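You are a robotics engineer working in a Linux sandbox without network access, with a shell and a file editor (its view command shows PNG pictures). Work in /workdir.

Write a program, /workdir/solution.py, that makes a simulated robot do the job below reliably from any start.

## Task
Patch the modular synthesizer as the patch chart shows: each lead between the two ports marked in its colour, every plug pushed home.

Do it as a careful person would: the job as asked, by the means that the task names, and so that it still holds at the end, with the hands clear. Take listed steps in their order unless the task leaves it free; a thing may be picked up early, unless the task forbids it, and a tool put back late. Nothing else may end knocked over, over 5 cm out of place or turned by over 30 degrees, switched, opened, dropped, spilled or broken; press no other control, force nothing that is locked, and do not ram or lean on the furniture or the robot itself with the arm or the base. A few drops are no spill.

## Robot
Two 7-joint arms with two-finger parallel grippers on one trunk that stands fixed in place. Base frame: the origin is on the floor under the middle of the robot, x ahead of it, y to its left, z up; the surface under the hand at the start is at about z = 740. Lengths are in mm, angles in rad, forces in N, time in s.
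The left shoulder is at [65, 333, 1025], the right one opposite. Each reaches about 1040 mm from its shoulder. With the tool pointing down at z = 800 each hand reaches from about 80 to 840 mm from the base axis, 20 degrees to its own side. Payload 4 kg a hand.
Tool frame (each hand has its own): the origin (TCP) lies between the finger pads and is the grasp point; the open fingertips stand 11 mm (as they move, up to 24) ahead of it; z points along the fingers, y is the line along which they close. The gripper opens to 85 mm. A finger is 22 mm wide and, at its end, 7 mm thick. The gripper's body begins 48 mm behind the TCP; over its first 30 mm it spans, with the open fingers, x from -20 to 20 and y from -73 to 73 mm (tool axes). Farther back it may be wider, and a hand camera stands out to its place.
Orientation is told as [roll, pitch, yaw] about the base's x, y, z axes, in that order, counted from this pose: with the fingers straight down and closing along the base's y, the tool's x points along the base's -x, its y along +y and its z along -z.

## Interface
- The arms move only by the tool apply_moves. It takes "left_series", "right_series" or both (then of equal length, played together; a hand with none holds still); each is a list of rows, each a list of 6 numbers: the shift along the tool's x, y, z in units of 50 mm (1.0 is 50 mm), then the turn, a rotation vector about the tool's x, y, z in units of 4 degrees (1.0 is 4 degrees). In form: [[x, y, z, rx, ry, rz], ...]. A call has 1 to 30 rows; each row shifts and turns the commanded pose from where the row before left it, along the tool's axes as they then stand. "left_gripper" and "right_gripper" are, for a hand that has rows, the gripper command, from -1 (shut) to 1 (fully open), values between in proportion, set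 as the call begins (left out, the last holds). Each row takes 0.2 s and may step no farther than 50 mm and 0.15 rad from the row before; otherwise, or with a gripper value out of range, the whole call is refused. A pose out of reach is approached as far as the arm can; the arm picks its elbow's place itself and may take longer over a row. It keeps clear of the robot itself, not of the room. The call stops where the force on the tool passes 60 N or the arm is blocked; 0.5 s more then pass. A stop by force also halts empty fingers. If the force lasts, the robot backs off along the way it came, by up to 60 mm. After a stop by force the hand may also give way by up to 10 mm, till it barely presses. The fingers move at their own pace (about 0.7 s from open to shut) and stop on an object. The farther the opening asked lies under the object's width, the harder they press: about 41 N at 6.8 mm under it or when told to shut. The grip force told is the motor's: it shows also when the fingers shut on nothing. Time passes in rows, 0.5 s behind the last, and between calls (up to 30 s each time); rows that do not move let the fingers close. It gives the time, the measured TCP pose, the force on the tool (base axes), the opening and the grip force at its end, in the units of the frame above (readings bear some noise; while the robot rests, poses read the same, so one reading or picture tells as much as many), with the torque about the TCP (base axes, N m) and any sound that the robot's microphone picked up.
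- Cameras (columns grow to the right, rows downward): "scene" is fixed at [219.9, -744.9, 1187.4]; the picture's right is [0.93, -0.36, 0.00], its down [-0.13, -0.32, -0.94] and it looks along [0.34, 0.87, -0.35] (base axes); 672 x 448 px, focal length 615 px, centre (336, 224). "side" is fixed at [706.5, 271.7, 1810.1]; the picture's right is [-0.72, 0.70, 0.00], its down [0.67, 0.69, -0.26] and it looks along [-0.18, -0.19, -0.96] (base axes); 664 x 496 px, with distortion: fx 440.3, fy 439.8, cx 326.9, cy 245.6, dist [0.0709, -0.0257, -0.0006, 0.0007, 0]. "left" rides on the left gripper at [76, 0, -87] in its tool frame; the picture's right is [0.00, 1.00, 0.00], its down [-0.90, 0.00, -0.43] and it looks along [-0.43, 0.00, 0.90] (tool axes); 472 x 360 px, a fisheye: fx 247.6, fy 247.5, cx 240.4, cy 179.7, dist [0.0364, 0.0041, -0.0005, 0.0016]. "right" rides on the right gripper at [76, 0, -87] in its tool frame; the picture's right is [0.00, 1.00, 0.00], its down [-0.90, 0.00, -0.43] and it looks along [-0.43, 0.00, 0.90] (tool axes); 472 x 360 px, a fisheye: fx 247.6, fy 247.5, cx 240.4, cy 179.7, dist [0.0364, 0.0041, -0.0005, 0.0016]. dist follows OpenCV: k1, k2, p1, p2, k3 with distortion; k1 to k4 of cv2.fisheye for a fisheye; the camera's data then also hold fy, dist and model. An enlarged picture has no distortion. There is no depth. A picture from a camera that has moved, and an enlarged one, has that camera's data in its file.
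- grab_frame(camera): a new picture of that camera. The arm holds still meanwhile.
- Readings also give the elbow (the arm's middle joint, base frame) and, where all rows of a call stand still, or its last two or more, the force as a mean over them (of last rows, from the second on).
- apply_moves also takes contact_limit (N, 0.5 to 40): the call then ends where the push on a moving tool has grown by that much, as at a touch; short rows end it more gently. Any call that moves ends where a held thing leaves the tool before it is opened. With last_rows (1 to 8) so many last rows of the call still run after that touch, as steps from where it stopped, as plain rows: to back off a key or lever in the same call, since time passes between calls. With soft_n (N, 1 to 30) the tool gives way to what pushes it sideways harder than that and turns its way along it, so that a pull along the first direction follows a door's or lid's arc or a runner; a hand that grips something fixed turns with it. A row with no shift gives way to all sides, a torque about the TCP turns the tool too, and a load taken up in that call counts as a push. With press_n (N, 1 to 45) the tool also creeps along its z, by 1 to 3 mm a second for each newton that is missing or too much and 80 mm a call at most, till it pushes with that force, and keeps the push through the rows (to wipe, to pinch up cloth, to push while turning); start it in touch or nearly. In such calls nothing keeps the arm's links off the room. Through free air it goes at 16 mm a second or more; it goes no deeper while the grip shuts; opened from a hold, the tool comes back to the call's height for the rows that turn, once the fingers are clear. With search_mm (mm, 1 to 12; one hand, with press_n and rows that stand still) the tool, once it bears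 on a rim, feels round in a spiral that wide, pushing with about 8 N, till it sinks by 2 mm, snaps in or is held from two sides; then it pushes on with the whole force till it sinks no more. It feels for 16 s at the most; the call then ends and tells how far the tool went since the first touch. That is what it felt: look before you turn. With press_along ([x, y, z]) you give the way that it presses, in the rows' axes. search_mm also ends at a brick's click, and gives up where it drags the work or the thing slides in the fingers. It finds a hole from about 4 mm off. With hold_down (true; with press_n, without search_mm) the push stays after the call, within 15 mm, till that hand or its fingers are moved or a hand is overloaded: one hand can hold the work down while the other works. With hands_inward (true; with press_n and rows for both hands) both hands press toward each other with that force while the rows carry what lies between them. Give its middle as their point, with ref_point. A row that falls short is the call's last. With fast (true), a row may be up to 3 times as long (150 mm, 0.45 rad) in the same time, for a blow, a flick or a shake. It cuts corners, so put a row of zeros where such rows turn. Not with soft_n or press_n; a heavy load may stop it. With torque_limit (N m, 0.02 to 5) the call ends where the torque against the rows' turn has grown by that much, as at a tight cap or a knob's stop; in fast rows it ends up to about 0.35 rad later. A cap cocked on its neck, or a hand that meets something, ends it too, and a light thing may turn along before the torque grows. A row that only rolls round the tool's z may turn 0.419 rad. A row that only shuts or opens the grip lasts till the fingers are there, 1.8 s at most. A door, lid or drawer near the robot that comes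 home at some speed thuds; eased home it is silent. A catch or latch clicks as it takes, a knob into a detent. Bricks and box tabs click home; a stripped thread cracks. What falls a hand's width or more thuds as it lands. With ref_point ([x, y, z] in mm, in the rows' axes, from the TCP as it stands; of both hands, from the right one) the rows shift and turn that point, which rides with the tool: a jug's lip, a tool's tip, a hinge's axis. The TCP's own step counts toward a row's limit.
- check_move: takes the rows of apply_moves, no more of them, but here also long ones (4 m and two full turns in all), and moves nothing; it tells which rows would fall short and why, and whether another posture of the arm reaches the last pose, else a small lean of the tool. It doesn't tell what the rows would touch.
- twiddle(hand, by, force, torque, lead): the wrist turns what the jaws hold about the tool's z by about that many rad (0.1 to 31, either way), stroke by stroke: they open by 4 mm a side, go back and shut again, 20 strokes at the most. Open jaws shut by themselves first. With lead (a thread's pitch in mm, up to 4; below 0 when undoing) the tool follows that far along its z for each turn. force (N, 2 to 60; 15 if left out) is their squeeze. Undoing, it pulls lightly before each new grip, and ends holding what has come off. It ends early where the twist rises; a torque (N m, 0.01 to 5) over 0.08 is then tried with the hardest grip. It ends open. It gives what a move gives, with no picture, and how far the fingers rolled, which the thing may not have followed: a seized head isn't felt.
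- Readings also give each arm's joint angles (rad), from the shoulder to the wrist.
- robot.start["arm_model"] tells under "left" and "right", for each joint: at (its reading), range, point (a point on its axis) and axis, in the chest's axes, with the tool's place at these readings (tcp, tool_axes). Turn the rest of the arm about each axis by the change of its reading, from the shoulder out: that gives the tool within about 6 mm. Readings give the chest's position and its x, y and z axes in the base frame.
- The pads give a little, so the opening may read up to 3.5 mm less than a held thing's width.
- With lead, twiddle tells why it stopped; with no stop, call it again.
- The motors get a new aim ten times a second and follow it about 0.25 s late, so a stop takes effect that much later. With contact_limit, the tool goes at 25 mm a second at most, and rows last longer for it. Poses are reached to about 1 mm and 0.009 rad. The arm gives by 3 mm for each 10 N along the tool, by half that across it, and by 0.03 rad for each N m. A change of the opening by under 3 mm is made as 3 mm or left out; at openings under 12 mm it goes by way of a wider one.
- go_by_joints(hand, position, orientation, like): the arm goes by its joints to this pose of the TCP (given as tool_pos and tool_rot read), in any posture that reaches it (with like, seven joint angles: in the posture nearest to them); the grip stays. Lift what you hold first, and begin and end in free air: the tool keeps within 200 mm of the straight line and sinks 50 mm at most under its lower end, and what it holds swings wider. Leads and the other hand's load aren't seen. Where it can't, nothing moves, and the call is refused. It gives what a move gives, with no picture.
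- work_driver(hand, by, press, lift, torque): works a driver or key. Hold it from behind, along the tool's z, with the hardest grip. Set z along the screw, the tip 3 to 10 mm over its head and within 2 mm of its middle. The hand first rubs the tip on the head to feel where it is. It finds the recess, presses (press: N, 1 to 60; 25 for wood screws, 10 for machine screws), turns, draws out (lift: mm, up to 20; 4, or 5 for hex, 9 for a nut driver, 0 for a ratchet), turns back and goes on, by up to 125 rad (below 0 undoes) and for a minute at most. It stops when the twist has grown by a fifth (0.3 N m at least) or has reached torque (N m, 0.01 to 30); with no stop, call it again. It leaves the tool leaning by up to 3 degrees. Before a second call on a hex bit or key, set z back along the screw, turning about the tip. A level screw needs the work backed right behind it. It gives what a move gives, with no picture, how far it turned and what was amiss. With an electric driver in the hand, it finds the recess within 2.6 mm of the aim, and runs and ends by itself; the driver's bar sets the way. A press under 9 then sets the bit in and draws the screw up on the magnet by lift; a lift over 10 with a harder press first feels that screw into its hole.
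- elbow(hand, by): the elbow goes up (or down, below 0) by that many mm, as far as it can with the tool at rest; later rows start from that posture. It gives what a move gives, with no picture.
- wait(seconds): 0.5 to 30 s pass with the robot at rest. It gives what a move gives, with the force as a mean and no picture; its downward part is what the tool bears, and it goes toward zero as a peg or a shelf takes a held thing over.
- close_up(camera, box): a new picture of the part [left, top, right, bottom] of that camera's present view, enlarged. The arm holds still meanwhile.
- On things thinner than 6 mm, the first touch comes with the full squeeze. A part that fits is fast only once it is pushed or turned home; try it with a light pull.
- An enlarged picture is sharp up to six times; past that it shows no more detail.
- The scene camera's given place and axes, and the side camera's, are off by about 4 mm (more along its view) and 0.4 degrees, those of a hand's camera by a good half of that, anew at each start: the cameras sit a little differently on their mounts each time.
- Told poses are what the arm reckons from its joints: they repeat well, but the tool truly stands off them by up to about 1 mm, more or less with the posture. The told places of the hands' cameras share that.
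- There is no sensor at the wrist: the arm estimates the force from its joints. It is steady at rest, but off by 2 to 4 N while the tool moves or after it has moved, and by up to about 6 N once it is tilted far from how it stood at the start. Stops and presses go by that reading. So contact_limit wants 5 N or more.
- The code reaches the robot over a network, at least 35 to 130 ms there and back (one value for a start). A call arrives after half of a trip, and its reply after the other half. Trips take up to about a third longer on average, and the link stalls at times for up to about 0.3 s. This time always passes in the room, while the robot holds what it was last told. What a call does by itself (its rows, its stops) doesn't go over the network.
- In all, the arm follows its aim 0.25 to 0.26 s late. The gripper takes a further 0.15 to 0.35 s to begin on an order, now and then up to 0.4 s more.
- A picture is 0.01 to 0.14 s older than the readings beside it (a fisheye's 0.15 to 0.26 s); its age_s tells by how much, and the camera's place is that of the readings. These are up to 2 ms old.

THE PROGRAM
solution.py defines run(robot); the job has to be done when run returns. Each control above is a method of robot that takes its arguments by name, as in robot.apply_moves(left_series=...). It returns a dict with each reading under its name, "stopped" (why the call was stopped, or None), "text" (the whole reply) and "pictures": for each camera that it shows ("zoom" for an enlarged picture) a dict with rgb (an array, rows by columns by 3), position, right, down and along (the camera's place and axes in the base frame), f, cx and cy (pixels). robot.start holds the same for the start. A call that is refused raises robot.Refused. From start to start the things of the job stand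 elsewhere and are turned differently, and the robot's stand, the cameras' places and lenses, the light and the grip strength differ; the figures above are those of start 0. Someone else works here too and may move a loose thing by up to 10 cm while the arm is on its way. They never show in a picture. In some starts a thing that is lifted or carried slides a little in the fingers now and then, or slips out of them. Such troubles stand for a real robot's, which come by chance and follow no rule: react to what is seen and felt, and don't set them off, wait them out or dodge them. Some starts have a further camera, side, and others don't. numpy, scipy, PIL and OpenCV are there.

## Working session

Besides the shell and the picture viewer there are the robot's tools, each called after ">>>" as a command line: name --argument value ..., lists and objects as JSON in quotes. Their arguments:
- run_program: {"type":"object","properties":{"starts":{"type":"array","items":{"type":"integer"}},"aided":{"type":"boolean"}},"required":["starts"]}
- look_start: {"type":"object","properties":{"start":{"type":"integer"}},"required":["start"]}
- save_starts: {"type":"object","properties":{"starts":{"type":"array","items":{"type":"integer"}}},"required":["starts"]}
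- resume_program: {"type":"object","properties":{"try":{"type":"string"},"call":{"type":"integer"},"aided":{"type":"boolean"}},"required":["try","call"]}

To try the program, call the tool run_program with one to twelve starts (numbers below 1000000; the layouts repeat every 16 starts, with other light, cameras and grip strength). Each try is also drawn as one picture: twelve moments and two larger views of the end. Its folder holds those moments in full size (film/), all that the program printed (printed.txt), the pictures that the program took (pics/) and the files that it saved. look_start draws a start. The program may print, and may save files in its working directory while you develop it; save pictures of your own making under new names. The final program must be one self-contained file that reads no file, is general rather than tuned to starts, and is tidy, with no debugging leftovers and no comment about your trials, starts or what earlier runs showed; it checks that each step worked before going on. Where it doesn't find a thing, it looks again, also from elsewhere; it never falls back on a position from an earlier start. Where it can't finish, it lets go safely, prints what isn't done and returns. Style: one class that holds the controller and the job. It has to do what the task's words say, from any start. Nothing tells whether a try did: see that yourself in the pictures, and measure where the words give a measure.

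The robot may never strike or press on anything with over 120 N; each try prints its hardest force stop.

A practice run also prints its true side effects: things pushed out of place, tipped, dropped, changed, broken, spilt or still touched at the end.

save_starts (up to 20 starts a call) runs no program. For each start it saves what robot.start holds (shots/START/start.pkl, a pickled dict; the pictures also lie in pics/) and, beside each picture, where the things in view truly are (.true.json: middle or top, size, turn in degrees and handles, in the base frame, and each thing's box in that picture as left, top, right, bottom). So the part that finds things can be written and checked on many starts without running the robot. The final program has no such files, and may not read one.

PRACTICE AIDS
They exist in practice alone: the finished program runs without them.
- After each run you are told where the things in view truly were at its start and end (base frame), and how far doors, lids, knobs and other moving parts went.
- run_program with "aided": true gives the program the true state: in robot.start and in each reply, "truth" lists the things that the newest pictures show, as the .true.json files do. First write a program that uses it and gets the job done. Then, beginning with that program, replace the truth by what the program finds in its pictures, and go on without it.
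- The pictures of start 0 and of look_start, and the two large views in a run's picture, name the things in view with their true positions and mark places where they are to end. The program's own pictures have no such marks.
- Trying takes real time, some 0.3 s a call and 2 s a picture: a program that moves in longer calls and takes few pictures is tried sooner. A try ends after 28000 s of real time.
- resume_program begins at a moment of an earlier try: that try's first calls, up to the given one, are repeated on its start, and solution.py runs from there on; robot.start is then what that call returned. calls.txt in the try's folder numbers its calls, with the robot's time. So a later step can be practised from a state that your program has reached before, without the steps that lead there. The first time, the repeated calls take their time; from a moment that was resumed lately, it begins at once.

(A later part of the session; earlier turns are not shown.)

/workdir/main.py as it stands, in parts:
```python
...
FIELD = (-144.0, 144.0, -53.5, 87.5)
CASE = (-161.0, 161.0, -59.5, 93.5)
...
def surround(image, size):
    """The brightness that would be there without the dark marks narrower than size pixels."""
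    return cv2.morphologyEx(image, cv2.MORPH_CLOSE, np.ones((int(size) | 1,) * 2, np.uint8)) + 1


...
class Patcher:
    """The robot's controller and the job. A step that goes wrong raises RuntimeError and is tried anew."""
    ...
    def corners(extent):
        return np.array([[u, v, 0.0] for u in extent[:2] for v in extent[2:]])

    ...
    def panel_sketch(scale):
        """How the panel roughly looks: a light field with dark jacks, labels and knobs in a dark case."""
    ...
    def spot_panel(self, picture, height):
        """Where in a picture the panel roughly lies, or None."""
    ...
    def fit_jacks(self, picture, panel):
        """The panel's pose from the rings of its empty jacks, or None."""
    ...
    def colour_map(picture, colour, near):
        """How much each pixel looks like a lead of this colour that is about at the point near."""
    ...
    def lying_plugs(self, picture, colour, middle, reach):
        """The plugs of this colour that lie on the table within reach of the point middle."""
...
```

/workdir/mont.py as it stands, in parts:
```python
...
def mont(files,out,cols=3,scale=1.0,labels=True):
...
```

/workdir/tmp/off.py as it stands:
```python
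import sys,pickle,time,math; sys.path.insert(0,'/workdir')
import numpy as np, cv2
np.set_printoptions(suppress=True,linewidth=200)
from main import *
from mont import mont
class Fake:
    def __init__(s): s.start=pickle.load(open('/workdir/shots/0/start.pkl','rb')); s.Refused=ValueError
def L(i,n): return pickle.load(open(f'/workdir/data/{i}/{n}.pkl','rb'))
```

```bash
cd /workdir && sed -n 298,314p main.py && cat lib.py exp.py tmp/k1.py tmp/v4.py mont.py
```

```text
        else:
            lens, (lens_place, lens_axes) = self.lens[hand]
            pixels = project(lens, lens_place + (np.asarray(points) - place) @ axes @ lens_axes.T)
            size = np.array(lens["rgb"].shape[1::-1])
            low = np.clip(pixels.min(0) - margin, size * [0.15, 0.0], size * 0.85 - 70)
            high = np.clip(pixels.max(0) + margin, low + 70, size * 0.85)
            picture = self.robot.close_up(camera=hand, box=[int(v) for v in (*low, *high)])["pictures"]["zoom"]
        return {**picture, "position": picture["position"] + axes @ self.camera_shift[hand]}

    def calibrate(self, hand):
        """Find how the camera sits on its mount, from the outline of the open fingertips."""
        place, axes = self.pose(hand)
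        half = self.state[hand + "_width"] / 2
        outline, outward = [], []
        for s in (-1, 1):
            for a, b, normal in (([8.1, s * (half + 1.5), 11.6], [8.1, s * (half + 5.5), 11.6], UP),
                                 ([6.1, s * half, 11.6], [-9.3, s * half, 11.6], [0, -s, 0]),
import math, time, pickle
import numpy as np, cv2
from scipy.spatial.transform import Rotation as Rot
R0=np.diag([-1.,1.,-1.])
def rpy2R(r): return Rot.from_euler('xyz',r).as_matrix()@R0
def R2rpy(R): return Rot.from_matrix(R@R0.T).as_euler('xyz')
def unit(v): v=np.asarray(v,float); return v/np.linalg.norm(v)
def frame(z,x):
    z=unit(z); x=np.asarray(x,float); x=unit(x-z*(x@z)); return np.column_stack([x,np.cross(z,x),z])
def rot(axis,deg): return Rot.from_rotvec(unit(axis)*math.radians(deg)).as_matrix()
class Dev:
    def __init__(s,robot):
        s.r=robot; s.last=robot.start; s.n=0
        s.cmd={h:s.pose(h) for h in('left','right')}
    def pose(s,h): return np.array(s.last[h+'_tool_pos'],float), rpy2R(s.last[h+'_tool_rot'])
    def rows(s,h,p,R,step=40,ang=0.13,n=None):
        p0,Ra=s.cmd[h]; p=np.asarray(p,float)
        w=Rot.from_matrix(Ra.T@R).as_rotvec()
        if n is None: n=max(1,math.ceil(np.linalg.norm(p-p0)/step),math.ceil(np.linalg.norm(w)/ang))
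        out=[]
        for i in range(n):
            Ri=Ra@Rot.from_rotvec(w*i/n).as_matrix()
            out.append(list(Ri.T@(p-p0)/n/50)+list(np.degrees(w/n)/4))
        return [[float(x) for x in r] for r in out]
    def move(s,h,p,R=None,grip=None,step=40,ang=0.13,**kw):
        if R is None: R=s.cmd[h][1]
        rows=s.rows(h,p,R,step,ang)
        for i in range(0,len(rows),30):
            a={h+'_series':rows[i:i+30]}
            if grip is not None: a[h+'_gripper']=grip
            s.last=s.r.apply_moves(**a,**kw)
            if s.last['stopped']: break
        s.cmd[h]=(np.asarray(p,float),R)
        q,Q=s.pose(h)
        err=np.linalg.norm(q-p); ea=np.linalg.norm(Rot.from_matrix(Q.T@R).as_rotvec())
        if s.last['stopped'] or err>3 or ea>0.03:
            print('MOVE',h,np.round(p),'->',q,'err',round(err,1),round(ea,3),s.last['stopped']); s.cmd[h]=(q,Q)
        return s.last
    def grip(s,h,w):
        s.last=s.r.apply_moves(**{h+'_series':[[0]*6]*3,h+'_gripper':w/42.5-1}); return s.last
    def snap(s,cam,name,box=None):
        t=time.time()
        o=s.r.grab_frame(camera=cam) if box is None else s.r.close_up(camera=cam,box=[int(b) for b in box])
        pic=o['pictures']['zoom' if box is not None else cam]
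        pickle.dump({'pic':pic,'state':{k:v for k,v in s.last.items() if k!='pictures'},'truth':o.get('truth')},open(name+'.pkl','wb'))
        cv2.imwrite(name+'.png',pic['rgb'][:,:,::-1])
        return o
    def say(s,tag=''):
        L=s.last
        print(tag,'t',L['time_s'],*[f"| {h[0]} {L[h+'_tool_pos']} F{L[h+'_wrist_force']} w{L[h+'_width']} g{L[h+'_grasp_force']}" for h in('left','right')],L['stopped'] or '')
    def js(s,h): print(h,s.last[h+'_joint angles'],s.last[h+'_elbow'])
def project(pic,P):
    P=np.asarray(P,float); d=P-pic['position']
    x,y,z=d@pic['right'],d@pic['down'],d@pic['along']
    fy=pic.get('fy',pic['f'])
    if pic.get('model')=='fisheye':
        r=np.hypot(x,y)+1e-9; t=np.arctan2(r,z); k=pic['dist']; t2=t*t
        s=t*(1+t2*(k[0]+t2*(k[1]+t2*(k[2]+t2*k[3]))))/r; a,b=x*s,y*s
    else:
        a,b=x/z,y/z
        if pic.get('model')=='radial':
            k=pic['dist']; r2=a*a+b*b; g=1+r2*(k[0]+r2*(k[1]+r2*k[4]))
            a,b=a*g+2*k[2]*a*b+k[3]*(r2+2*a*a),b*g+k[2]*(r2+2*b*b)+2*k[3]*a*b
    return np.stack([pic['f']*a+pic['cx'],fy*b+pic['cy']],-1)
def rays(pic,uv):
    uv=np.asarray(uv,float); fy=pic.get('fy',pic['f'])
    a,b=(uv[...,0]-pic['cx'])/pic['f'],(uv[...,1]-pic['cy'])/fy
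    if pic.get('model')=='fisheye':
        r=np.hypot(a,b)+1e-12; t=r.copy(); k=pic['dist']
        for _ in range(8):
            t2=t*t; t=r/(1+t2*(k[0]+t2*(k[1]+t2*(k[2]+t2*k[3]))))
        v=np.stack([np.sin(t)*a/r,np.sin(t)*b/r,np.cos(t)],-1)
    else: v=np.stack([a,b,np.ones_like(a)],-1)
    v=v@np.array([pic['right'],pic['down'],pic['along']])
    return v/np.linalg.norm(v,axis=-1,keepdims=True)
def warp(pic,o,ex,ey,w,h):
    j,i=np.meshgrid(np.arange(w),np.arange(h))
    P=np.asarray(o,float)+j[...,None]*np.asarray(ex,float)+i[...,None]*np.asarray(ey,float)
    uv=project(pic,P).astype(np.float32)
    return cv2.remap(pic['rgb'],uv[...,0],uv[...,1],cv2.INTER_LINEAR)
def boxof(pic,pts,pad=0):
    uv=project(pic,pts); lo=uv.min(0)-pad; hi=uv.max(0)+pad; H,W=pic['rgb'].shape[:2]
    return [max(0,lo[0]),max(0,lo[1]),min(W,hi[0]),min(H,hi[1])]
Z=np.array([0,0,1.])
def tilted(dv,th,side=-1):
    th=math.radians(th); dv=unit(dv)
    return frame(math.sin(th)*dv-math.cos(th)*Z, side*(math.cos(th)*dv+math.sin(th)*Z))
def axrot(a,t):
    K=np.array([[0,-a[2],a[1]],[a[2],0,-a[0]],[-a[1],a[0],0]]); return np.eye(3)+math.sin(t)*K+(1-math.cos(t))*K@K
class Arm:
    def __init__(s,start,h):
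        m=start['arm_model'][h]; c=np.array(start['chest position'])
        s.at=np.array(m['at']); s.lo,s.hi=np.array(m['range']).T; s.pt=np.array(m['point'])+c
        s.ax=np.array([unit(a) for a in m['axis']]); s.tcp=np.array(m['tcp'])+c; s.R=np.array(m['tool_axes']).T
    def fk(s,q):
        R=np.eye(3); t=np.zeros(3); P=[];A=[]
        for i in range(7):
            P.append(R@s.pt[i]+t); A.append(R@s.ax[i]); Q=axrot(s.ax[i],q[i]-s.at[i])
            t=R@(s.pt[i]-Q@s.pt[i])+t; R=R@Q
        return R@s.tcp+t,R@s.R,np.array(P),np.array(A)
    def ik(s,p,R,q0,pull=None,it=60):
        q=np.array(q0,float)
        for k in range(it):
            a,Q,P,A=s.fk(q); e=np.r_[(p-a)/300,Rot.from_matrix(R@Q.T).as_rotvec()]
            J=np.vstack([np.cross(A,a-P).T/300,A.T]); Ji=J.T@np.linalg.inv(J@J.T+1e-4*np.eye(6)); dq=Ji@e
            if pull is not None and k<it-8: dq+=(np.eye(7)-Ji@J)@(pull-q)*0.3
            dq*=min(1,0.4/(abs(dq).max()+1e-9)); q=np.clip(q+dq,s.lo+0.03,s.hi-0.03)
            if abs(dq).max()<1e-4: break
        return q,np.linalg.norm(e)
def down(deg): return frame(-Z,[math.cos(math.radians(deg)),math.sin(math.radians(deg)),0])
NAT=np.array([0,0.5,0,1.5,0,1.0,0])
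def gbj(d,h,p,R,j6=1.0):
    A=Arm(d.r.start if 'arm_model' in d.r.start else pickle.load(open('/workdir/shots/0/start.pkl','rb')),h)
    q0=NAT.copy(); q0[5]=j6; nat=q0.copy(); q0[0]=-math.atan2(p[1]-(330 if h=='left' else -330),p[0]-60)*(1 if h=='left' else -1)
    like=q0
    if A: like,e=A.ik(np.array(p,float),R,q0,nat); print('ik',like.round(2),round(e,4))
    d.last=d.r.go_by_joints(hand=h,position=[float(x) for x in p],orientation=[float(x) for x in R2rpy(R)],like=[float(x) for x in like])
    d.cmd[h]=d.pose(h); print(d.last[h+'_joint angles'],d.last['stopped'])

def ins(az,el):
    a,e=math.radians(az),math.radians(el); f=np.array([math.cos(a),math.sin(a),0])
    return frame(f*math.cos(e)-Z*math.sin(e),Z)
def jack0(c,r):
    a=-0.153; e1=np.array([math.cos(a),math.sin(a),0]); e2=np.array([-math.sin(a),math.cos(a),0])
    return np.array([576.2,100,788])+e1*(1-r)*33+e2*(2.5-c)*48
def truth(o,name): return [(t['centre'],t.get('tilt')) for t in o['truth'] if name==t['name']]
def both(d,pl,Rl,pr,Rr,step=40,ang=0.13,**kw):
    n=max(len(d.rows('left',pl,Rl,step,ang)),len(d.rows('right',pr,Rr,step,ang)))
    a,b=d.rows('left',pl,Rl,n=n),d.rows('right',pr,Rr,n=n)
    for i in range(0,n,30): d.last=d.r.apply_moves(left_series=a[i:i+30],right_series=b[i:i+30],**kw)
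    for h,p,R in(('left',pl,Rl),('right',pr,Rr)):
        d.cmd[h]=(np.array(p,float),R); q,Q=d.pose(h)
        err=np.linalg.norm(q-p); ea=np.linalg.norm(Rot.from_matrix(Q.T@R).as_rotvec())
        if d.last['stopped'] or err>3 or ea>0.03:
            print('MOVE',h,np.round(p),'->',q,'err',round(err,1),round(ea,3),d.last['stopped']); d.cmd[h]=(q,Q)
def extra(o): return [l for l in o['text'].split('\n') if not l.startswith(('left','right','chest','time_s'))]
def run(robot):
    d=Dev(robot); D=down(180)
    both(d,[450,300,1080],D,[450,-150,1080],D,step=48)
    gbj(d,'right',[450,-150,1080],down(-90)); gbj(d,'left',[450,300,1080],down(90))
    both(d,[600,330,1000],down(90),[600,-100,1000],down(-90),step=48)
    for h in('left','right'):
        c=h[0].upper(); d.snap(h,c+'0'); d.snap(h,c+'a',[20,0,260,240]); d.snap(h,c+'b',[220,0,460,240]); d.snap(h,c+'f',[130,190,350,300])
    both(d,[560,160,1000],ins(0,75),[450,-200,1080],down(-90),step=48)
    d.snap('left','S0'); d.snap('left','S1',[90,0,390,230])
    d.move('left',[560,140,1000],ins(0,28),step=48); d.js('left')
    d.snap('left','C0'); d.snap('left','C1',[100,0,380,240])
import sys; sys.path.insert(0,'/workdir')
from lib import *
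np.set_printoptions(suppress=True,linewidth=200)
st=pickle.load(open('shots/0/start.pkl','rb'))
A={h:Arm(st,h) for h in('left','right')}
SG={'left':1,'right':-1}
def swivel(P,s):
    a=unit(P[5]-P[1]); up=unit(Z-a*a[2]); inw=np.cross(a,up)*s; e=P[3]-P[1]
    return math.atan2(e@inw,e@up),a
def solve(h,p,R,psi,q0):
    a=A[h]; q=np.array(q0,float); s=SG[h]
    for k in range(80):
        x,Q,P,Ax=a.fk(q); sw,ax=swivel(P,s)
        e=np.r_[(p-x)/300,Rot.from_matrix(R@Q.T).as_rotvec(),math.radians(psi)-sw]
        row=np.r_[Ax[:3]@ax*s,np.zeros(4)]
        J=np.vstack([np.cross(Ax,x-P).T/300,Ax.T,row]); dq=J.T@np.linalg.solve(J@J.T+1e-3*np.eye(7),e)
        q+=dq*min(1,0.4/(abs(dq).max()+1e-9))
        if abs(e).max()<1e-3: break
    if q[5]>0: q[4]+=math.pi; q[5]*=-1; q[6]+=math.pi
    return (q+math.pi)%(2*math.pi)-math.pi,abs(e).max()
def follow(h,q,p,R,n=25):
    a=A[h]; p0,Ra,_,_=a.fk(q); w=Rot.from_matrix(Ra.T@R).as_rotvec(); q=np.array(q,float); m=np.full(7,9.); ey=[]
    for i in range(1,n+1):
        pi=p0+(np.array(p)-p0)*i/n; Ri=Ra@Rot.from_rotvec(w*i/n).as_matrix()
        for k in range(2):
            x,Q,P,Ax=a.fk(q); e=np.r_[(pi-x)/300,Rot.from_matrix(Ri@Q.T).as_rotvec()]
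            J=np.vstack([np.cross(Ax,x-P).T/300,Ax.T]); q+=J.T@np.linalg.solve(J@J.T+1e-4*np.eye(6),e)
        m=np.minimum(m,np.minimum(q-a.lo,a.hi-q))
    P=a.fk(q)[2]
    return q,f'{q.round(2)} psi {math.degrees(swivel(P,SG[h])[0]):.0f} elbow {P[3].round()} wrist {P[5].round()} margin {m.min():.2f} j{m.argmin()+1}'
def seed(h): s=SG[h]; return [0,0.5,0,1.8,1.5*s,-0.8,0]
if __name__=='__main__':
    for h,pk,J1,J2 in(('left',[600,330,765],[640,220,820],[560,30,820]),('right',[620,-130,765],[640,170,820],[720,-30,820])):
        s=SG[h]
        for psi in(25,):
            q,e=solve(h,np.array(pk)+[0,0,140],down(90*s),psi,seed(h)); print(h,psi,q.round(2),e)
            for tag,p,R in[('pick',pk,down(90*s)),('lift',np.array(pk)+[-40,0,370],down(90*s)),('back',[470,pk[1]-30*s,1135],down(170*s)),('present',[420,20+85*s,1160],down(-90*s)),('lower',[420,20+120*s,900],ins(-90*s,45)),('retake',[420,20+40*s,860],ins(-90*s,36)),('mid',[500,100+80*s,930],ins(-50*s,36)),('J1',J1,ins(-10*s,36)),('J2',J2,ins(-10*s,36))]:
                q,t=follow(h,q,p,R); print('  ',tag.ljust(8),t)
import sys; sys.path.insert(0,'/workdir')
from lib import *
from mont import mont
def L(i,n): return pickle.load(open(f'/workdir/data/{i}/{n}.pkl','rb'))
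G=np.array([[(c-2.5)*48,(1-r)*33] for c in range(6) for r in range(3)])
def chart(rgb):
    g=rgb.astype(np.float32).max(2); bg=cv2.morphologyEx(cv2.GaussianBlur(g,(0,0),1),cv2.MORPH_CLOSE,np.ones((21,21)))
    out=[]
    cs,hi=cv2.findContours((g<0.6*bg).astype(np.uint8),cv2.RETR_CCOMP,cv2.CHAIN_APPROX_SIMPLE)
    for k in range(len(cs)):
        holes=[c for c,h in zip(cs,hi[0]) if h[3]==k and cv2.contourArea(c)>400]
        if not holes: continue
        hull=cv2.convexHull(np.vstack(holes)); q=cv2.approxPolyDP(hull,0.03*cv2.arcLength(hull,True),True).reshape(-1,2).astype(np.float32)
        if len(q)!=4 or cv2.contourArea(q)<5000: continue
        d=q-q.mean(0); q=q[np.argsort(np.arctan2(d[:,1],d[:,0]))]
        H=cv2.getPerspectiveTransform(q,np.float32([[0,0],[576,0],[576,282],[0,282]])+20)
        out.append(cv2.warpPerspective(rgb,H,(616,322)))
    return out
ims=[]
for i in range(16):
    o=chart(L(i,'C1')['pic']['rgb']); print(i,len(o),len(chart(L(i,'C0')['pic']['rgb'])),end='; '); ims+=[x[:,:,::-1] for x in o]
mont(ims[:5]+[np.mean(ims,0).astype(np.uint8)],'tmp/m.png',3,0.8)
print()
import colorsys
C={}
for i in range(16):
    for n in('La','Lb','Ra','Rb'):
        o=L(i,n); pic=o['pic']; rgb=pic['rgb'].astype(float); wb=np.median((rgb/rgb.mean(2,keepdims=True).clip(1))[rgb.mean(2)>60],0); med=np.median(rgb.mean(2))
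        for t in o['truth']:
            if t['name'].endswith('plug'):
                uv=project(pic,t['centre']); x,y=uv.round().astype(int)
                if 10<x<460 and 10<y<400:
                    w=(rgb[y-5:y+6,x-5:x+6]/wb).reshape(-1,3); c=w[np.argsort(np.ptp(w,axis=1))[-20:]].mean(0)
                    h,s,v=colorsys.rgb_to_hsv(*c); C.setdefault(t['name'],[]).append(((h*360+40)%360-40,s,v/med))
for k,v in C.items(): print(k,len(v),np.percentile(v,[2,10,50,90,98],axis=0).T.round(2).tolist())
import sys, cv2, numpy as np
def mont(files,out,cols=3,scale=1.0,labels=True):
    ims=[]
    for f in files:
        im=cv2.imread(f) if isinstance(f,str) else f
        if scale!=1: im=cv2.resize(im,None,fx=scale,fy=scale,interpolation=cv2.INTER_AREA if scale<1 else cv2.INTER_CUBIC)
        if labels and isinstance(f,str): cv2.putText(im,f.split('/')[-1][:-4],(3,14),0,0.5,(0,255,255),1)
        ims.append(im)
    h=max(i.shape[0] for i in ims); w=max(i.shape[1] for i in ims)
    ims=[cv2.copyMakeBorder(i,0,h-i.shape[0],0,w-i.shape[1],0) for i in ims]
    while len(ims)%cols: ims.append(np.zeros_like(ims[0]))
    cv2.imwrite(out,np.vstack([np.hstack(ims[i:i+cols]) for i in range(0,len(ims),cols)]))
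if __name__=='__main__':
    mont(sys.argv[3:],'/workdir/tmp/m.png',int(sys.argv[1]),float(sys.argv[2]))
```

View /workdir/start0/pics/000_side.png

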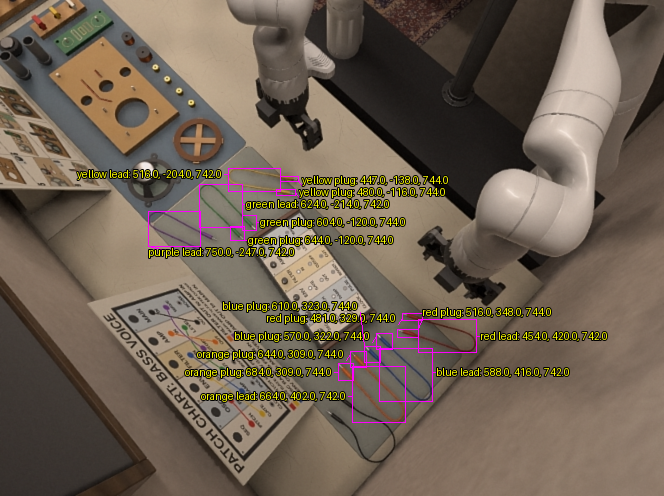

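View /workdir/start0/pics/000_scene.png

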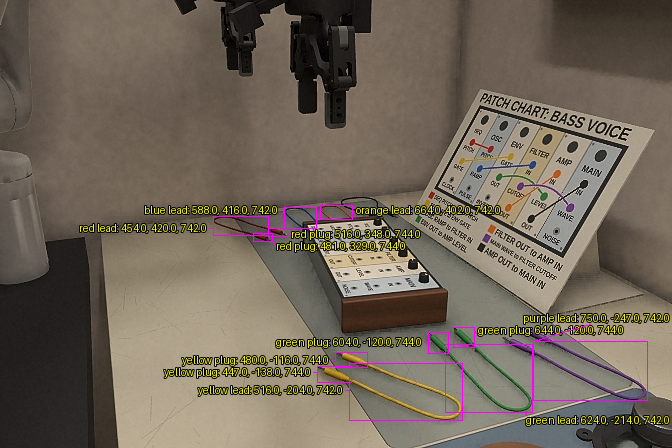

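```bash
cd /workdir && ls runs/008_start0 && python3 mont.py 4 0.8 data/0/L0.png data/0/R0.png data/0/S1.png data/0/C0.png runs/008_start0/a1.png runs/008_start0/a2.png runs/008_start0/a3.png runs/008_start0/a4.png; sed -n '/^def run/,$p' runs/008_start0/solution.py
```

```text
a0.pkl
a0.png
a1.pkl
a1.png
a2.pkl
a2.png
a3.pkl
a3.png
a4.pkl
a4.png
a5.pkl
a5.png
calls.txt
film
film.png
pics
printed.txt
solution.py
def run(robot):
    d=Dev(robot); t0=time.time()
    gbj(d,'left',[420,200,950],ins(-70,45),-0.8); d.say(); d.grip('left',30); print(time.time()-t0)
    d.move('right',[420,-50,1180],down(90)); d.js('right')
    d.last=robot.wait(seconds=5); print(time.time()-t0)
    o=d.snap('scene','a0'); sc=o['pictures']['scene']; print(truth(o,'yellow plug'))
    c=np.array(min(truth(o,'yellow plug'),key=lambda t:t[0][2])[0])
    R=ins(-70,45); G=np.array([2,0,14.])
    tcp=c+[0,0,5]-R@G
    d.move('left',tcp-R[:,2]*60,R); d.say(); d.js('left')
    o=d.snap('left','a1'); d.snap('left','a2',boxof(o['pictures']['left'],[c+[0,0,40],c-[0,0,40]],20))
    d.move('left',tcp,R); d.grip('left',0); d.say('took')
    o=d.snap('left','a3'); d.snap('left','a4',boxof(o['pictures']['left'],[c+[0,0,40],c-[0,0,40]],20))
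    d.snap('scene','a5',boxof(sc,[c+[0,0,50],c-[0,0,40]],10)); print(time.time()-t0)
```

View /workdir/tmp/m.png

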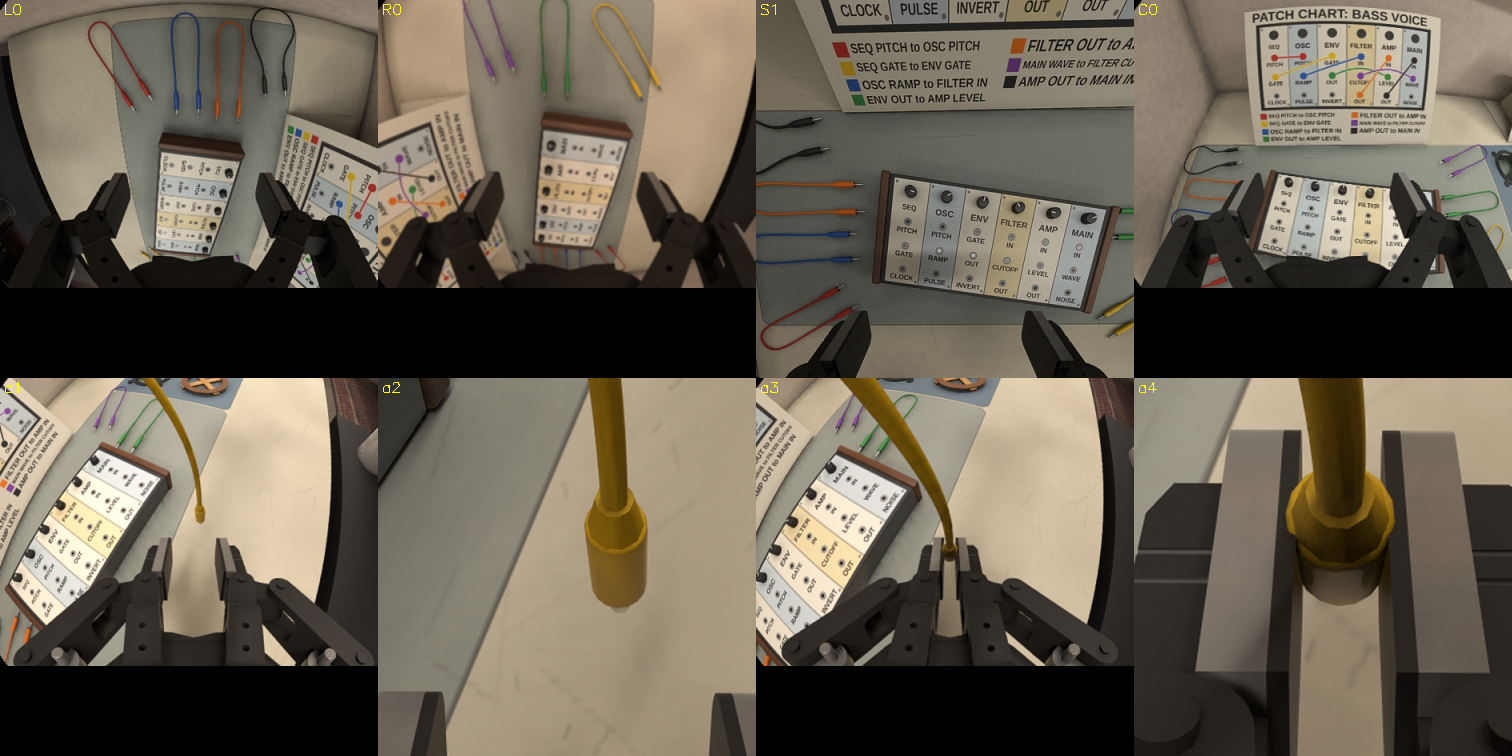

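```bash
cd /workdir && cat > tmp/v6.py <<'EOF'
from off import *
import main
P=Patcher(Fake())
src=open('/workdir/main.py').read()
for i in range(16):
    s=f'{i}'
    for n in('C0','C1','S0','L0'):
        pic=L(i,n)['pic']
        value = pic["rgb"].astype(np.float32).max(2)
        dark = value < 0.6 * surround(cv2.GaussianBlur(value, (0, 0), 1), 21)
        outlines, family = cv2.findContours(dark.astype(np.uint8), cv2.RETR_CCOMP, cv2.CHAIN_APPROX_SIMPLE)
        holes = {}
        for outline, links in zip(outlines, family[0]):
            if links[3] >= 0 and cv2.contourArea(outline) > 300: holes.setdefault(links[3], []).append(outline)
        sketch=P.panel_sketch(0.5); field = (P.corners(FIELD)[[1, 3, 2, 0], :2] - [CASE[0], CASE[3]]) * [2, -2]
        s+=' |'+n
        for parts in holes.values():
            hull = cv2.convexHull(np.vstack(parts))
            quad = cv2.approxPolyDP(hull, 0.03 * cv2.arcLength(hull, True), True)[:, 0].astype(np.float32)
            if len(quad) == 4 and cv2.contourArea(quad) > 4000:
                quad = quad[np.argsort(np.arctan2(*(quad - quad.mean(0)).T[::-1]))]
                view = cv2.warpPerspective(pic["rgb"], cv2.getPerspectiveTransform(quad, field.astype(np.float32)), sketch.shape[::-1])
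                inner = np.s_[14:-14, 36:-36]
                s+=f' {cv2.contourArea(quad):.0f}:{np.corrcoef(view.max(2)[inner].ravel(), sketch[inner].ravel())[0, 1]:.2f}@{quad.mean(0).round()}'
    print(s)
EOF
cd tmp && python3 v6.py; grep -h -i "heard\|search\|felt" ../runs/01[0-4]_start0/printed.txt | head -20; python3 -c "
import pickle
for i in range(16):
    s=pickle.load(open(f'/workdir/shots/{i}/start.pkl','rb')); print(i,s['chest position'],list(s['pictures']),end='; ')
print(s['arm_model']['left']); print([k for k in s])"
```

```text
0 |C0 19638:0.26@[261.  85.] |C1 43618:0.57@[270. 209.] |S0 20655:0.31@[282. 148.] |L0
1 |C0 19639:0.25@[251.  82.] |C1 43632:0.58@[253. 204.] |S0 |L0
2 |C0 19656:0.24@[273.  84.] |C1 44089:0.66@[288. 208.] |S0 |L0
3 |C0 18672:0.24@[279.  85.] |C1 41565:0.64@[297. 209.] |S0 |L0
4 |C0 18771:0.20@[296.  80.] |C1 |S0 |L0
5 |C0 20675:0.28@[309.  96.] |C1 |S0 |L0
6 |C0 16472:0.22@[274.  68.] |C1 38539:0.59@[289. 184.] |S0 |L0
7 |C0 20972:0.21@[286.  89.] |C1 |S0 21808:0.39@[281. 150.] |L0
8 |C0 19824:0.22@[315.  94.] |C1 |S0 |L0
9 |C0 16878:0.25@[240.  69.] |C1 38510:0.67@[236. 185.] |S0 |L0
10 |C0 16466:0.23@[262.  68.] |C1 38172:0.63@[270. 183.] |S0 |L0
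11 |C0 18231:0.13@[328.  91.] |C1 |S0 |L0
12 |C0 18231:0.25@[269.  76.] |C1 41332:0.66@[282. 196.] |S0 |L0
13 |C0 17224:0.21@[268.  68.] |C1 40410:0.63@[280. 183.] |S0 |L0
14 |C0 19508:0.25@[262.  80.] |C1 43373:0.66@[270. 202.] |S0 |L0
15 |C0 19108:0.22@[288.  84.] |C1 |S0 |L0
search t 91.7 | l [580.1, 219.3, 819.1] F[3.1, -3.6, -0.1] w8.9 g40.3 | r [562.9, 43.7, 913.4] F[-0.3, 1.3, -0.9] w8.9 g40.6 stopped in row 5 (left hand): it sank and bears again, or is held from two sides; the commanded pose is now the measured one
search t 110.2 | l [579.8, 219.4, 818.4] F[2.6, -2.0, 1.9] w8.9 g40.7 | r [562.9, 43.7, 913.4] F[0.6, 1.2, -1.4] w8.9 g40.9 stopped in row 5 (left hand): it sank and bears again, or is held from two sides; the commanded pose is now the measured one
search t 115.7 | l [580.1, 219.8, 819.6] F[1.3, -1.8, 0.8] w8.9 g41.0 | r [562.8, 43.7, 913.5] F[0.5, 1.0, -1.3] w8.9 g40.7 stopped in row 5 (left hand): it sank and bears again, or is held from two sides; the commanded pose is now the measured one
search t 121.2 | l [580.0, 219.6, 819.6] F[2.8, -1.7, 2.3] w8.9 g41.0 | r [562.8, 43.7, 913.5] F[0.3, 1.4, -1.4] w8.9 g40.9 stopped in row 5 (left hand): it sank and bears again, or is held from two sides; the commanded pose is now the measured one
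search t 126.4 | l [579.4, 219.8, 820.4] F[2.2, -2.0, 0.7] w8.9 g40.6 | r [562.8, 43.7, 913.4] F[0.4, 1.6, -1.7] w8.9 g40.7 stopped in row 5 (left hand): it sank and bears again, or is held from two sides; the commanded pose is now the measured one
push [0.1 0.7 1.4] [0.003, 0.797, 2.703] [-0.9, -0.7, 12.6] ['heard: snap']
search t 125.8 | l [500.4, 299.8, 949.9] F[1.7, -1.6, -0.3] w20.4 g0.1 | r [595.9, 115.6, 823.8] F[2.2, 1.9, 0.0] w8.9 g40.8 stopped in row 5 (right hand): it sank and bears again, or is held from two sides; the commanded pose is now the measured one
0 [-0.0, 0.1, 1024.9] ['scene', 'right', 'left', 'side']; 1 [0.1, -0.0, 1024.7] ['scene', 'right', 'left', 'side']; 2 [0.0, 0.1, 1024.9] ['scene', 'right', 'left', 'side']; 3 [-0.0, -0.0, 1024.7] ['scene', 'right', 'left', 'side']; 4 [0.0, 0.0, 1024.9] ['scene', 'right', 'left', 'side']; 5 [-0.1, 0.2, 1024.7] ['scene', 'right', 'left', 'side']; 6 [-0.0, -0.2, 1024.9] ['scene', 'right', 'left', 'side']; 7 [0.1, -0.1, 1024.9] ['scene', 'right', 'left', 'side']; 8 [-0.1, -0.1, 1024.9] ['scene', 'right', 'left', 'side']; 9 [0.1, -0.1, 1024.7] ['scene', 'right', 'left', 'side']; 10 [-0.1, -0.1, 1024.9] ['scene', 'right', 'left', 'side']; 11 [-0.2, -0.1, 1024.7] ['scene', 'right', 'left', 'side']; 12 [-0.1, -0.0, 1024.9] ['scene', 'right', 'left', 'side']; 13 [0.1, -0.1, 1024.8] ['scene', 'right', 'left', 'side']; 14 [0.0, -0.0, 1024.8] ['scene', 'right', 'left', 'side']; 15 [-0.2, 0.2, 1024.6] ['scene', 'right', 'left', 'side']; {'at': [0.59132, 0.40509, 1.2137, 1.40516, -0.37751, 1.58581, -2.55464], 'range': [[-3.05433, 3.05433], [-2.19911, 2.19911], [-3.05433, 3.05433], [0.03491, 2.53073], [-3.05433, 3.05433], [-2.04204, 2.04204], [-3.05433, 3.05433]], 'point': [[60.0, 330.0, -128.4], [63.0, 334.5, 0.0], [135.4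, 293.5, 193.4], [207.5, 242.4, 384.3], [384.3, 353.1, 385.3], [472.5, 411.6, 386.9], [472.7, 411.7, 219.5]], 'axis': [[0.0, 0.0, -1.0], [0.5574, 0.8302, 0.0], [0.3272, -0.2197, 0.9191], [-0.5201, 0.7702, 0.3693], [0.8321, 0.5544, 0.0157], [-0.5545, 0.8322, 0.0008], [0.0001, 0.001, -1.0]], 'slides': [False, False, False, False, False, False, False], 'tcp': [472.7, 411.8, 77.4], 'tool_axes': [[-1.0, -0.0008, -0.0001], [-0.0008, 1.0, 0.001], [0.0001, 0.001, -1.0]]}
['stopped', 'text', 'time_s', 'left_tool_pos', 'left_tool_rot', 'left_wrist_force', 'left_moment', 'left_width', 'left_grasp_force', 'left_joint angles', 'left_elbow', 'right_tool_pos', 'right_tool_rot', 'right_wrist_force', 'right_moment', 'right_width', 'right_grasp_force', 'right_joint angles', 'right_elbow', 'chest position', 'chest axes', 'pictures', 'arm_model']
```

```bash
cd /workdir && cat > tmp/v7.py <<'EOF'
from off import *
from lib import rpy2R
P=Patcher(Fake())
out=[]
for i in range(16):
    p=P.spot_panel(L(i,'S0')['pic'],789); f=P.fit_jacks(L(i,'S1')['pic'],p); P.panel=(np.r_[f[0][:2],789.3],f[1])
    s=f'{i} {f[0].round()}'
    for n,mid in(('La',[600,330]),('Lb',[600,330]),('Ra',[600,-100]),('Rb',[600,-100])):
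        o=L(i,n); s+=' |'+n
        for c in ['blue','orange','black']:
            pl=P.lying_plugs(o['pic'],c,np.array(mid),280); T=np.array([x['centre'] for x in o['truth'] if x['name']==c+' plug']).reshape(-1,3)
            if pl: s+=f' {c}:'+','.join(f'{a:.2f}'+(f'/{np.linalg.norm(T-b,axis=1).min():.0f}' if len(T) else f'@{b[0]:.0f} {b[1]:.0f}') for a,b,_ in pl)
            if c=='blue' and n=='Lb' and i<8: out+=[o['pic']['rgb'][:,:,::-1],cv2.cvtColor((P.colour_map(o['pic'],c,np.r_[mid,744])*255).astype(np.uint8),8)]
    print(s)
mont(out,'/workdir/tmp/m.png',4,0.8)
EOF
cd tmp && python3 v7.py
```

```text
0 [575.  97. 786.] |La blue:0.48/12,0.47/2 orange:0.48/78,0.46/114 black:0.53@397 135,0.47@389 77 |Lb blue:0.66/12,0.52/11 orange:0.76/1,0.76/1 black:0.79@729 355,0.74@768 362 |Ra orange:0.48/378,0.43/380 black:0.58@823 97,0.50@851 132 |Rb blue:0.41/665,0.37/631 orange:0.67/649,0.66/651 black:0.56@373 100,0.48@363 112
1 [652.  98. 791.] |La blue:0.46/13,0.46/14 black:0.53@389 130,0.47@439 155 |Lb blue:0.54/106,0.47/143 orange:0.77/1,0.76/1 black:0.77@751 350,0.73@711 345 |Ra blue:0.37/552 orange:0.41/260,0.39/381 black:0.51@803 94,0.43@846 152 |Rb blue:0.40/549,0.37/521 orange:0.56/676,0.56/673 black:0.58@372 100,0.50@382 89
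2 [650.  90. 787.] |La blue:0.55/1,0.54/1 orange:0.47/125,0.39/149 black:0.54@390 131,0.48@579 239 |Lb blue:0.57/1,0.55/1 orange:0.83/3,0.82/2 black:0.75@727 337,0.72@766 333 |Ra orange:0.41/691,0.39/427 black:0.48@844 -56,0.46@843 -72 |Rb blue:0.39/678 orange:0.58/692,0.58/696 black:0.53@399 82,0.47@340 151
3 [608.  93. 785.] |La blue:0.48/1,0.48/1 orange:0.51/89,0.43/151 black:0.56@394 129,0.43@357 77 |Lb blue:0.58/4,0.50/1 orange:0.76/2,0.75/1 black:0.79@736 329,0.63@775 324 |Ra orange:0.49/667,0.43/399 black:0.47@833 110,0.47@818 95 |Rb blue:0.39/644,0.37/636 orange:0.59/668,0.58/673 black:0.53@390 97,0.48@575 -331
4 [651.  90. 793.] |La blue:0.50/99,0.47/4 orange:0.43/120 black:0.56@378 118,0.52@353 85 |Lb blue:0.49/3,0.44/96 orange:0.77/3,0.76/4 black:0.72@753 294,0.68@794 295 |Ra orange:0.47/415,0.41/684 black:0.51@837 -121,0.50@837 -105 |Rb blue:0.39/687 orange:0.59/685,0.58/689 black:0.57@387 92,0.49@378 103
5 [615.  96. 786.] |La blue:0.62/3,0.45/3 orange:0.45/66 black:0.59@379 131,0.50@369 117 |Lb orange:0.79/4,0.77/5 black:0.78@740 323,0.75@701 322 |Ra orange:0.51/647,0.46/374 black:0.64@848 -158,0.54@867 -164 |Rb blue:0.39/525,0.38/550 orange:0.63/647,0.53/658 black:0.52@404 98,0.40@365 147
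6 [651. 103. 790.] |La blue:0.52/96,0.49/15 orange:0.51/155,0.45/176 black:0.54@394 139,0.43@441 162 |Lb blue:0.54/2,0.54/2 orange:0.78/3,0.75/3 black:0.65@804 324,0.65@765 323 |Ra orange:0.64/591,0.60/583 black:0.53@806 96,0.43@880 -85 |Rb blue:0.39/676 orange:0.60/586,0.58/593 black:0.52@386 97,0.48@336 154
7 [576. 102. 793.] |La blue:0.49/14,0.48/16 orange:0.47/74 black:0.53@374 127,0.44@342 86 |Lb blue:0.51/14,0.49/51 orange:0.80/1,0.73/2 black:0.70@718 350,0.69@758 349 |Ra orange:0.48/656,0.46/381 black:0.57@875 145,0.54@825 111 |Rb blue:0.39/660 orange:0.57/657,0.56/662 black:0.52@385 105,0.41@352 150
8 [578.  83. 787.] |La blue:0.52/95,0.47/11 orange:0.50/78,0.46/65 black:0.55@386 123,0.47@377 112 |Lb blue:0.69/9,0.48/2 orange:0.78/1,0.76/1 black:0.73@738 284,0.65@778 288 |Ra orange:0.46/379,0.42/633 black:0.66@857 -168,0.59@857 -150 |Rb blue:0.39/647 orange:0.59/636,0.59/641 black:0.54@383 99,0.46@334 153
9 [686. 186. 790.] |La blue:0.55/1,0.48/1 black:0.55@380 123,0.47@371 111 |Lb orange:0.82/1,0.79/1 black:0.78@781 405,0.71@814 428 |Ra orange:0.49/655,0.49/733 black:0.52@836 94,0.46@776 -275 |Rb orange:0.46/653,0.44/744 black:0.52@392 90,0.47@340 149
10 [696.  89. 788.] |La blue:0.47/10,0.46/95 black:0.53@386 122,0.47@357 82 |Lb blue:0.52/3,0.52/4 orange:0.77/3,0.76/3 black:0.70@774 341,0.64@814 339 |Ra orange:0.89/660,0.69/656 black:0.49@623 -336,0.43@855 154 |Rb blue:0.42/650,0.37/636 orange:0.76/659,0.53/655 black:0.54@362 107,0.47@318 155
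11 [578.  99. 789.] |La blue:0.49/1,0.49/1 orange:0.54/4,0.52/22 black:0.55@388 128,0.46@345 78 |Lb blue:0.50/13,0.47/128 orange:0.78/2,0.78/2 black:0.61@824 293,0.61@863 286 |Ra orange:0.51/683,0.49/408 black:0.67@875 -211,0.60@874 156 |Rb blue:0.37/664 orange:0.60/683,0.58/690 black:0.54@397 97,0.44@355 154
12 [623. 133. 790.] |La blue:0.53/63,0.52/12 orange:0.51/111,0.49/139 black:0.59@620 295,0.55@377 120 |Lb blue:0.75/2,0.56/1 orange:0.81/2,0.75/2 black:0.87@803 379,0.81@782 370 |Ra orange:0.51/663,0.50/698 black:0.54@809 96,0.46@769 -320 |Rb orange:0.50/662,0.50/401 black:0.56@390 100,0.44@346 151
13 [689. 139. 796.] |La blue:0.57/2,0.55/19 orange:0.38/144 black:0.54@372 122,0.43@359 105 |Lb blue:0.66/3,0.61/13 orange:0.76/3,0.74/3 black:0.66@790 391,0.59@830 399 |Ra orange:0.51/700,0.50/736 black:0.48@773 -320,0.45@728 -312 |Rb orange:0.50/697,0.46/750 black:0.54@398 95,0.44@358 150
14 [628.  88. 790.] |La blue:0.73/3 orange:0.77/3 black:0.53@392 124,0.42@360 79 |Lb orange:0.75/3,0.73/3 black:0.75@737 309,0.71@697 307 |Ra orange:0.45/387 black:0.51@806 101,0.44@876 -32 |Rb blue:0.40/568,0.38/579 orange:0.57/654,0.55/658 black:0.52@382 101,0.45@337 151
15 [587.  90. 788.] |La blue:0.46/2,0.46/15 orange:0.50/119,0.39/195 black:0.54@386 118,0.44@522 239 |Lb blue:0.53/67,0.50/12 orange:0.77/1,0.77/1 black:0.78@748 309,0.76@785 322 |Ra orange:0.45/431 black:0.54@809 85,0.45@824 103 |Rb blue:0.38/687 orange:0.55/700,0.54/695 black:0.59@382 90,0.47@370 103
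```

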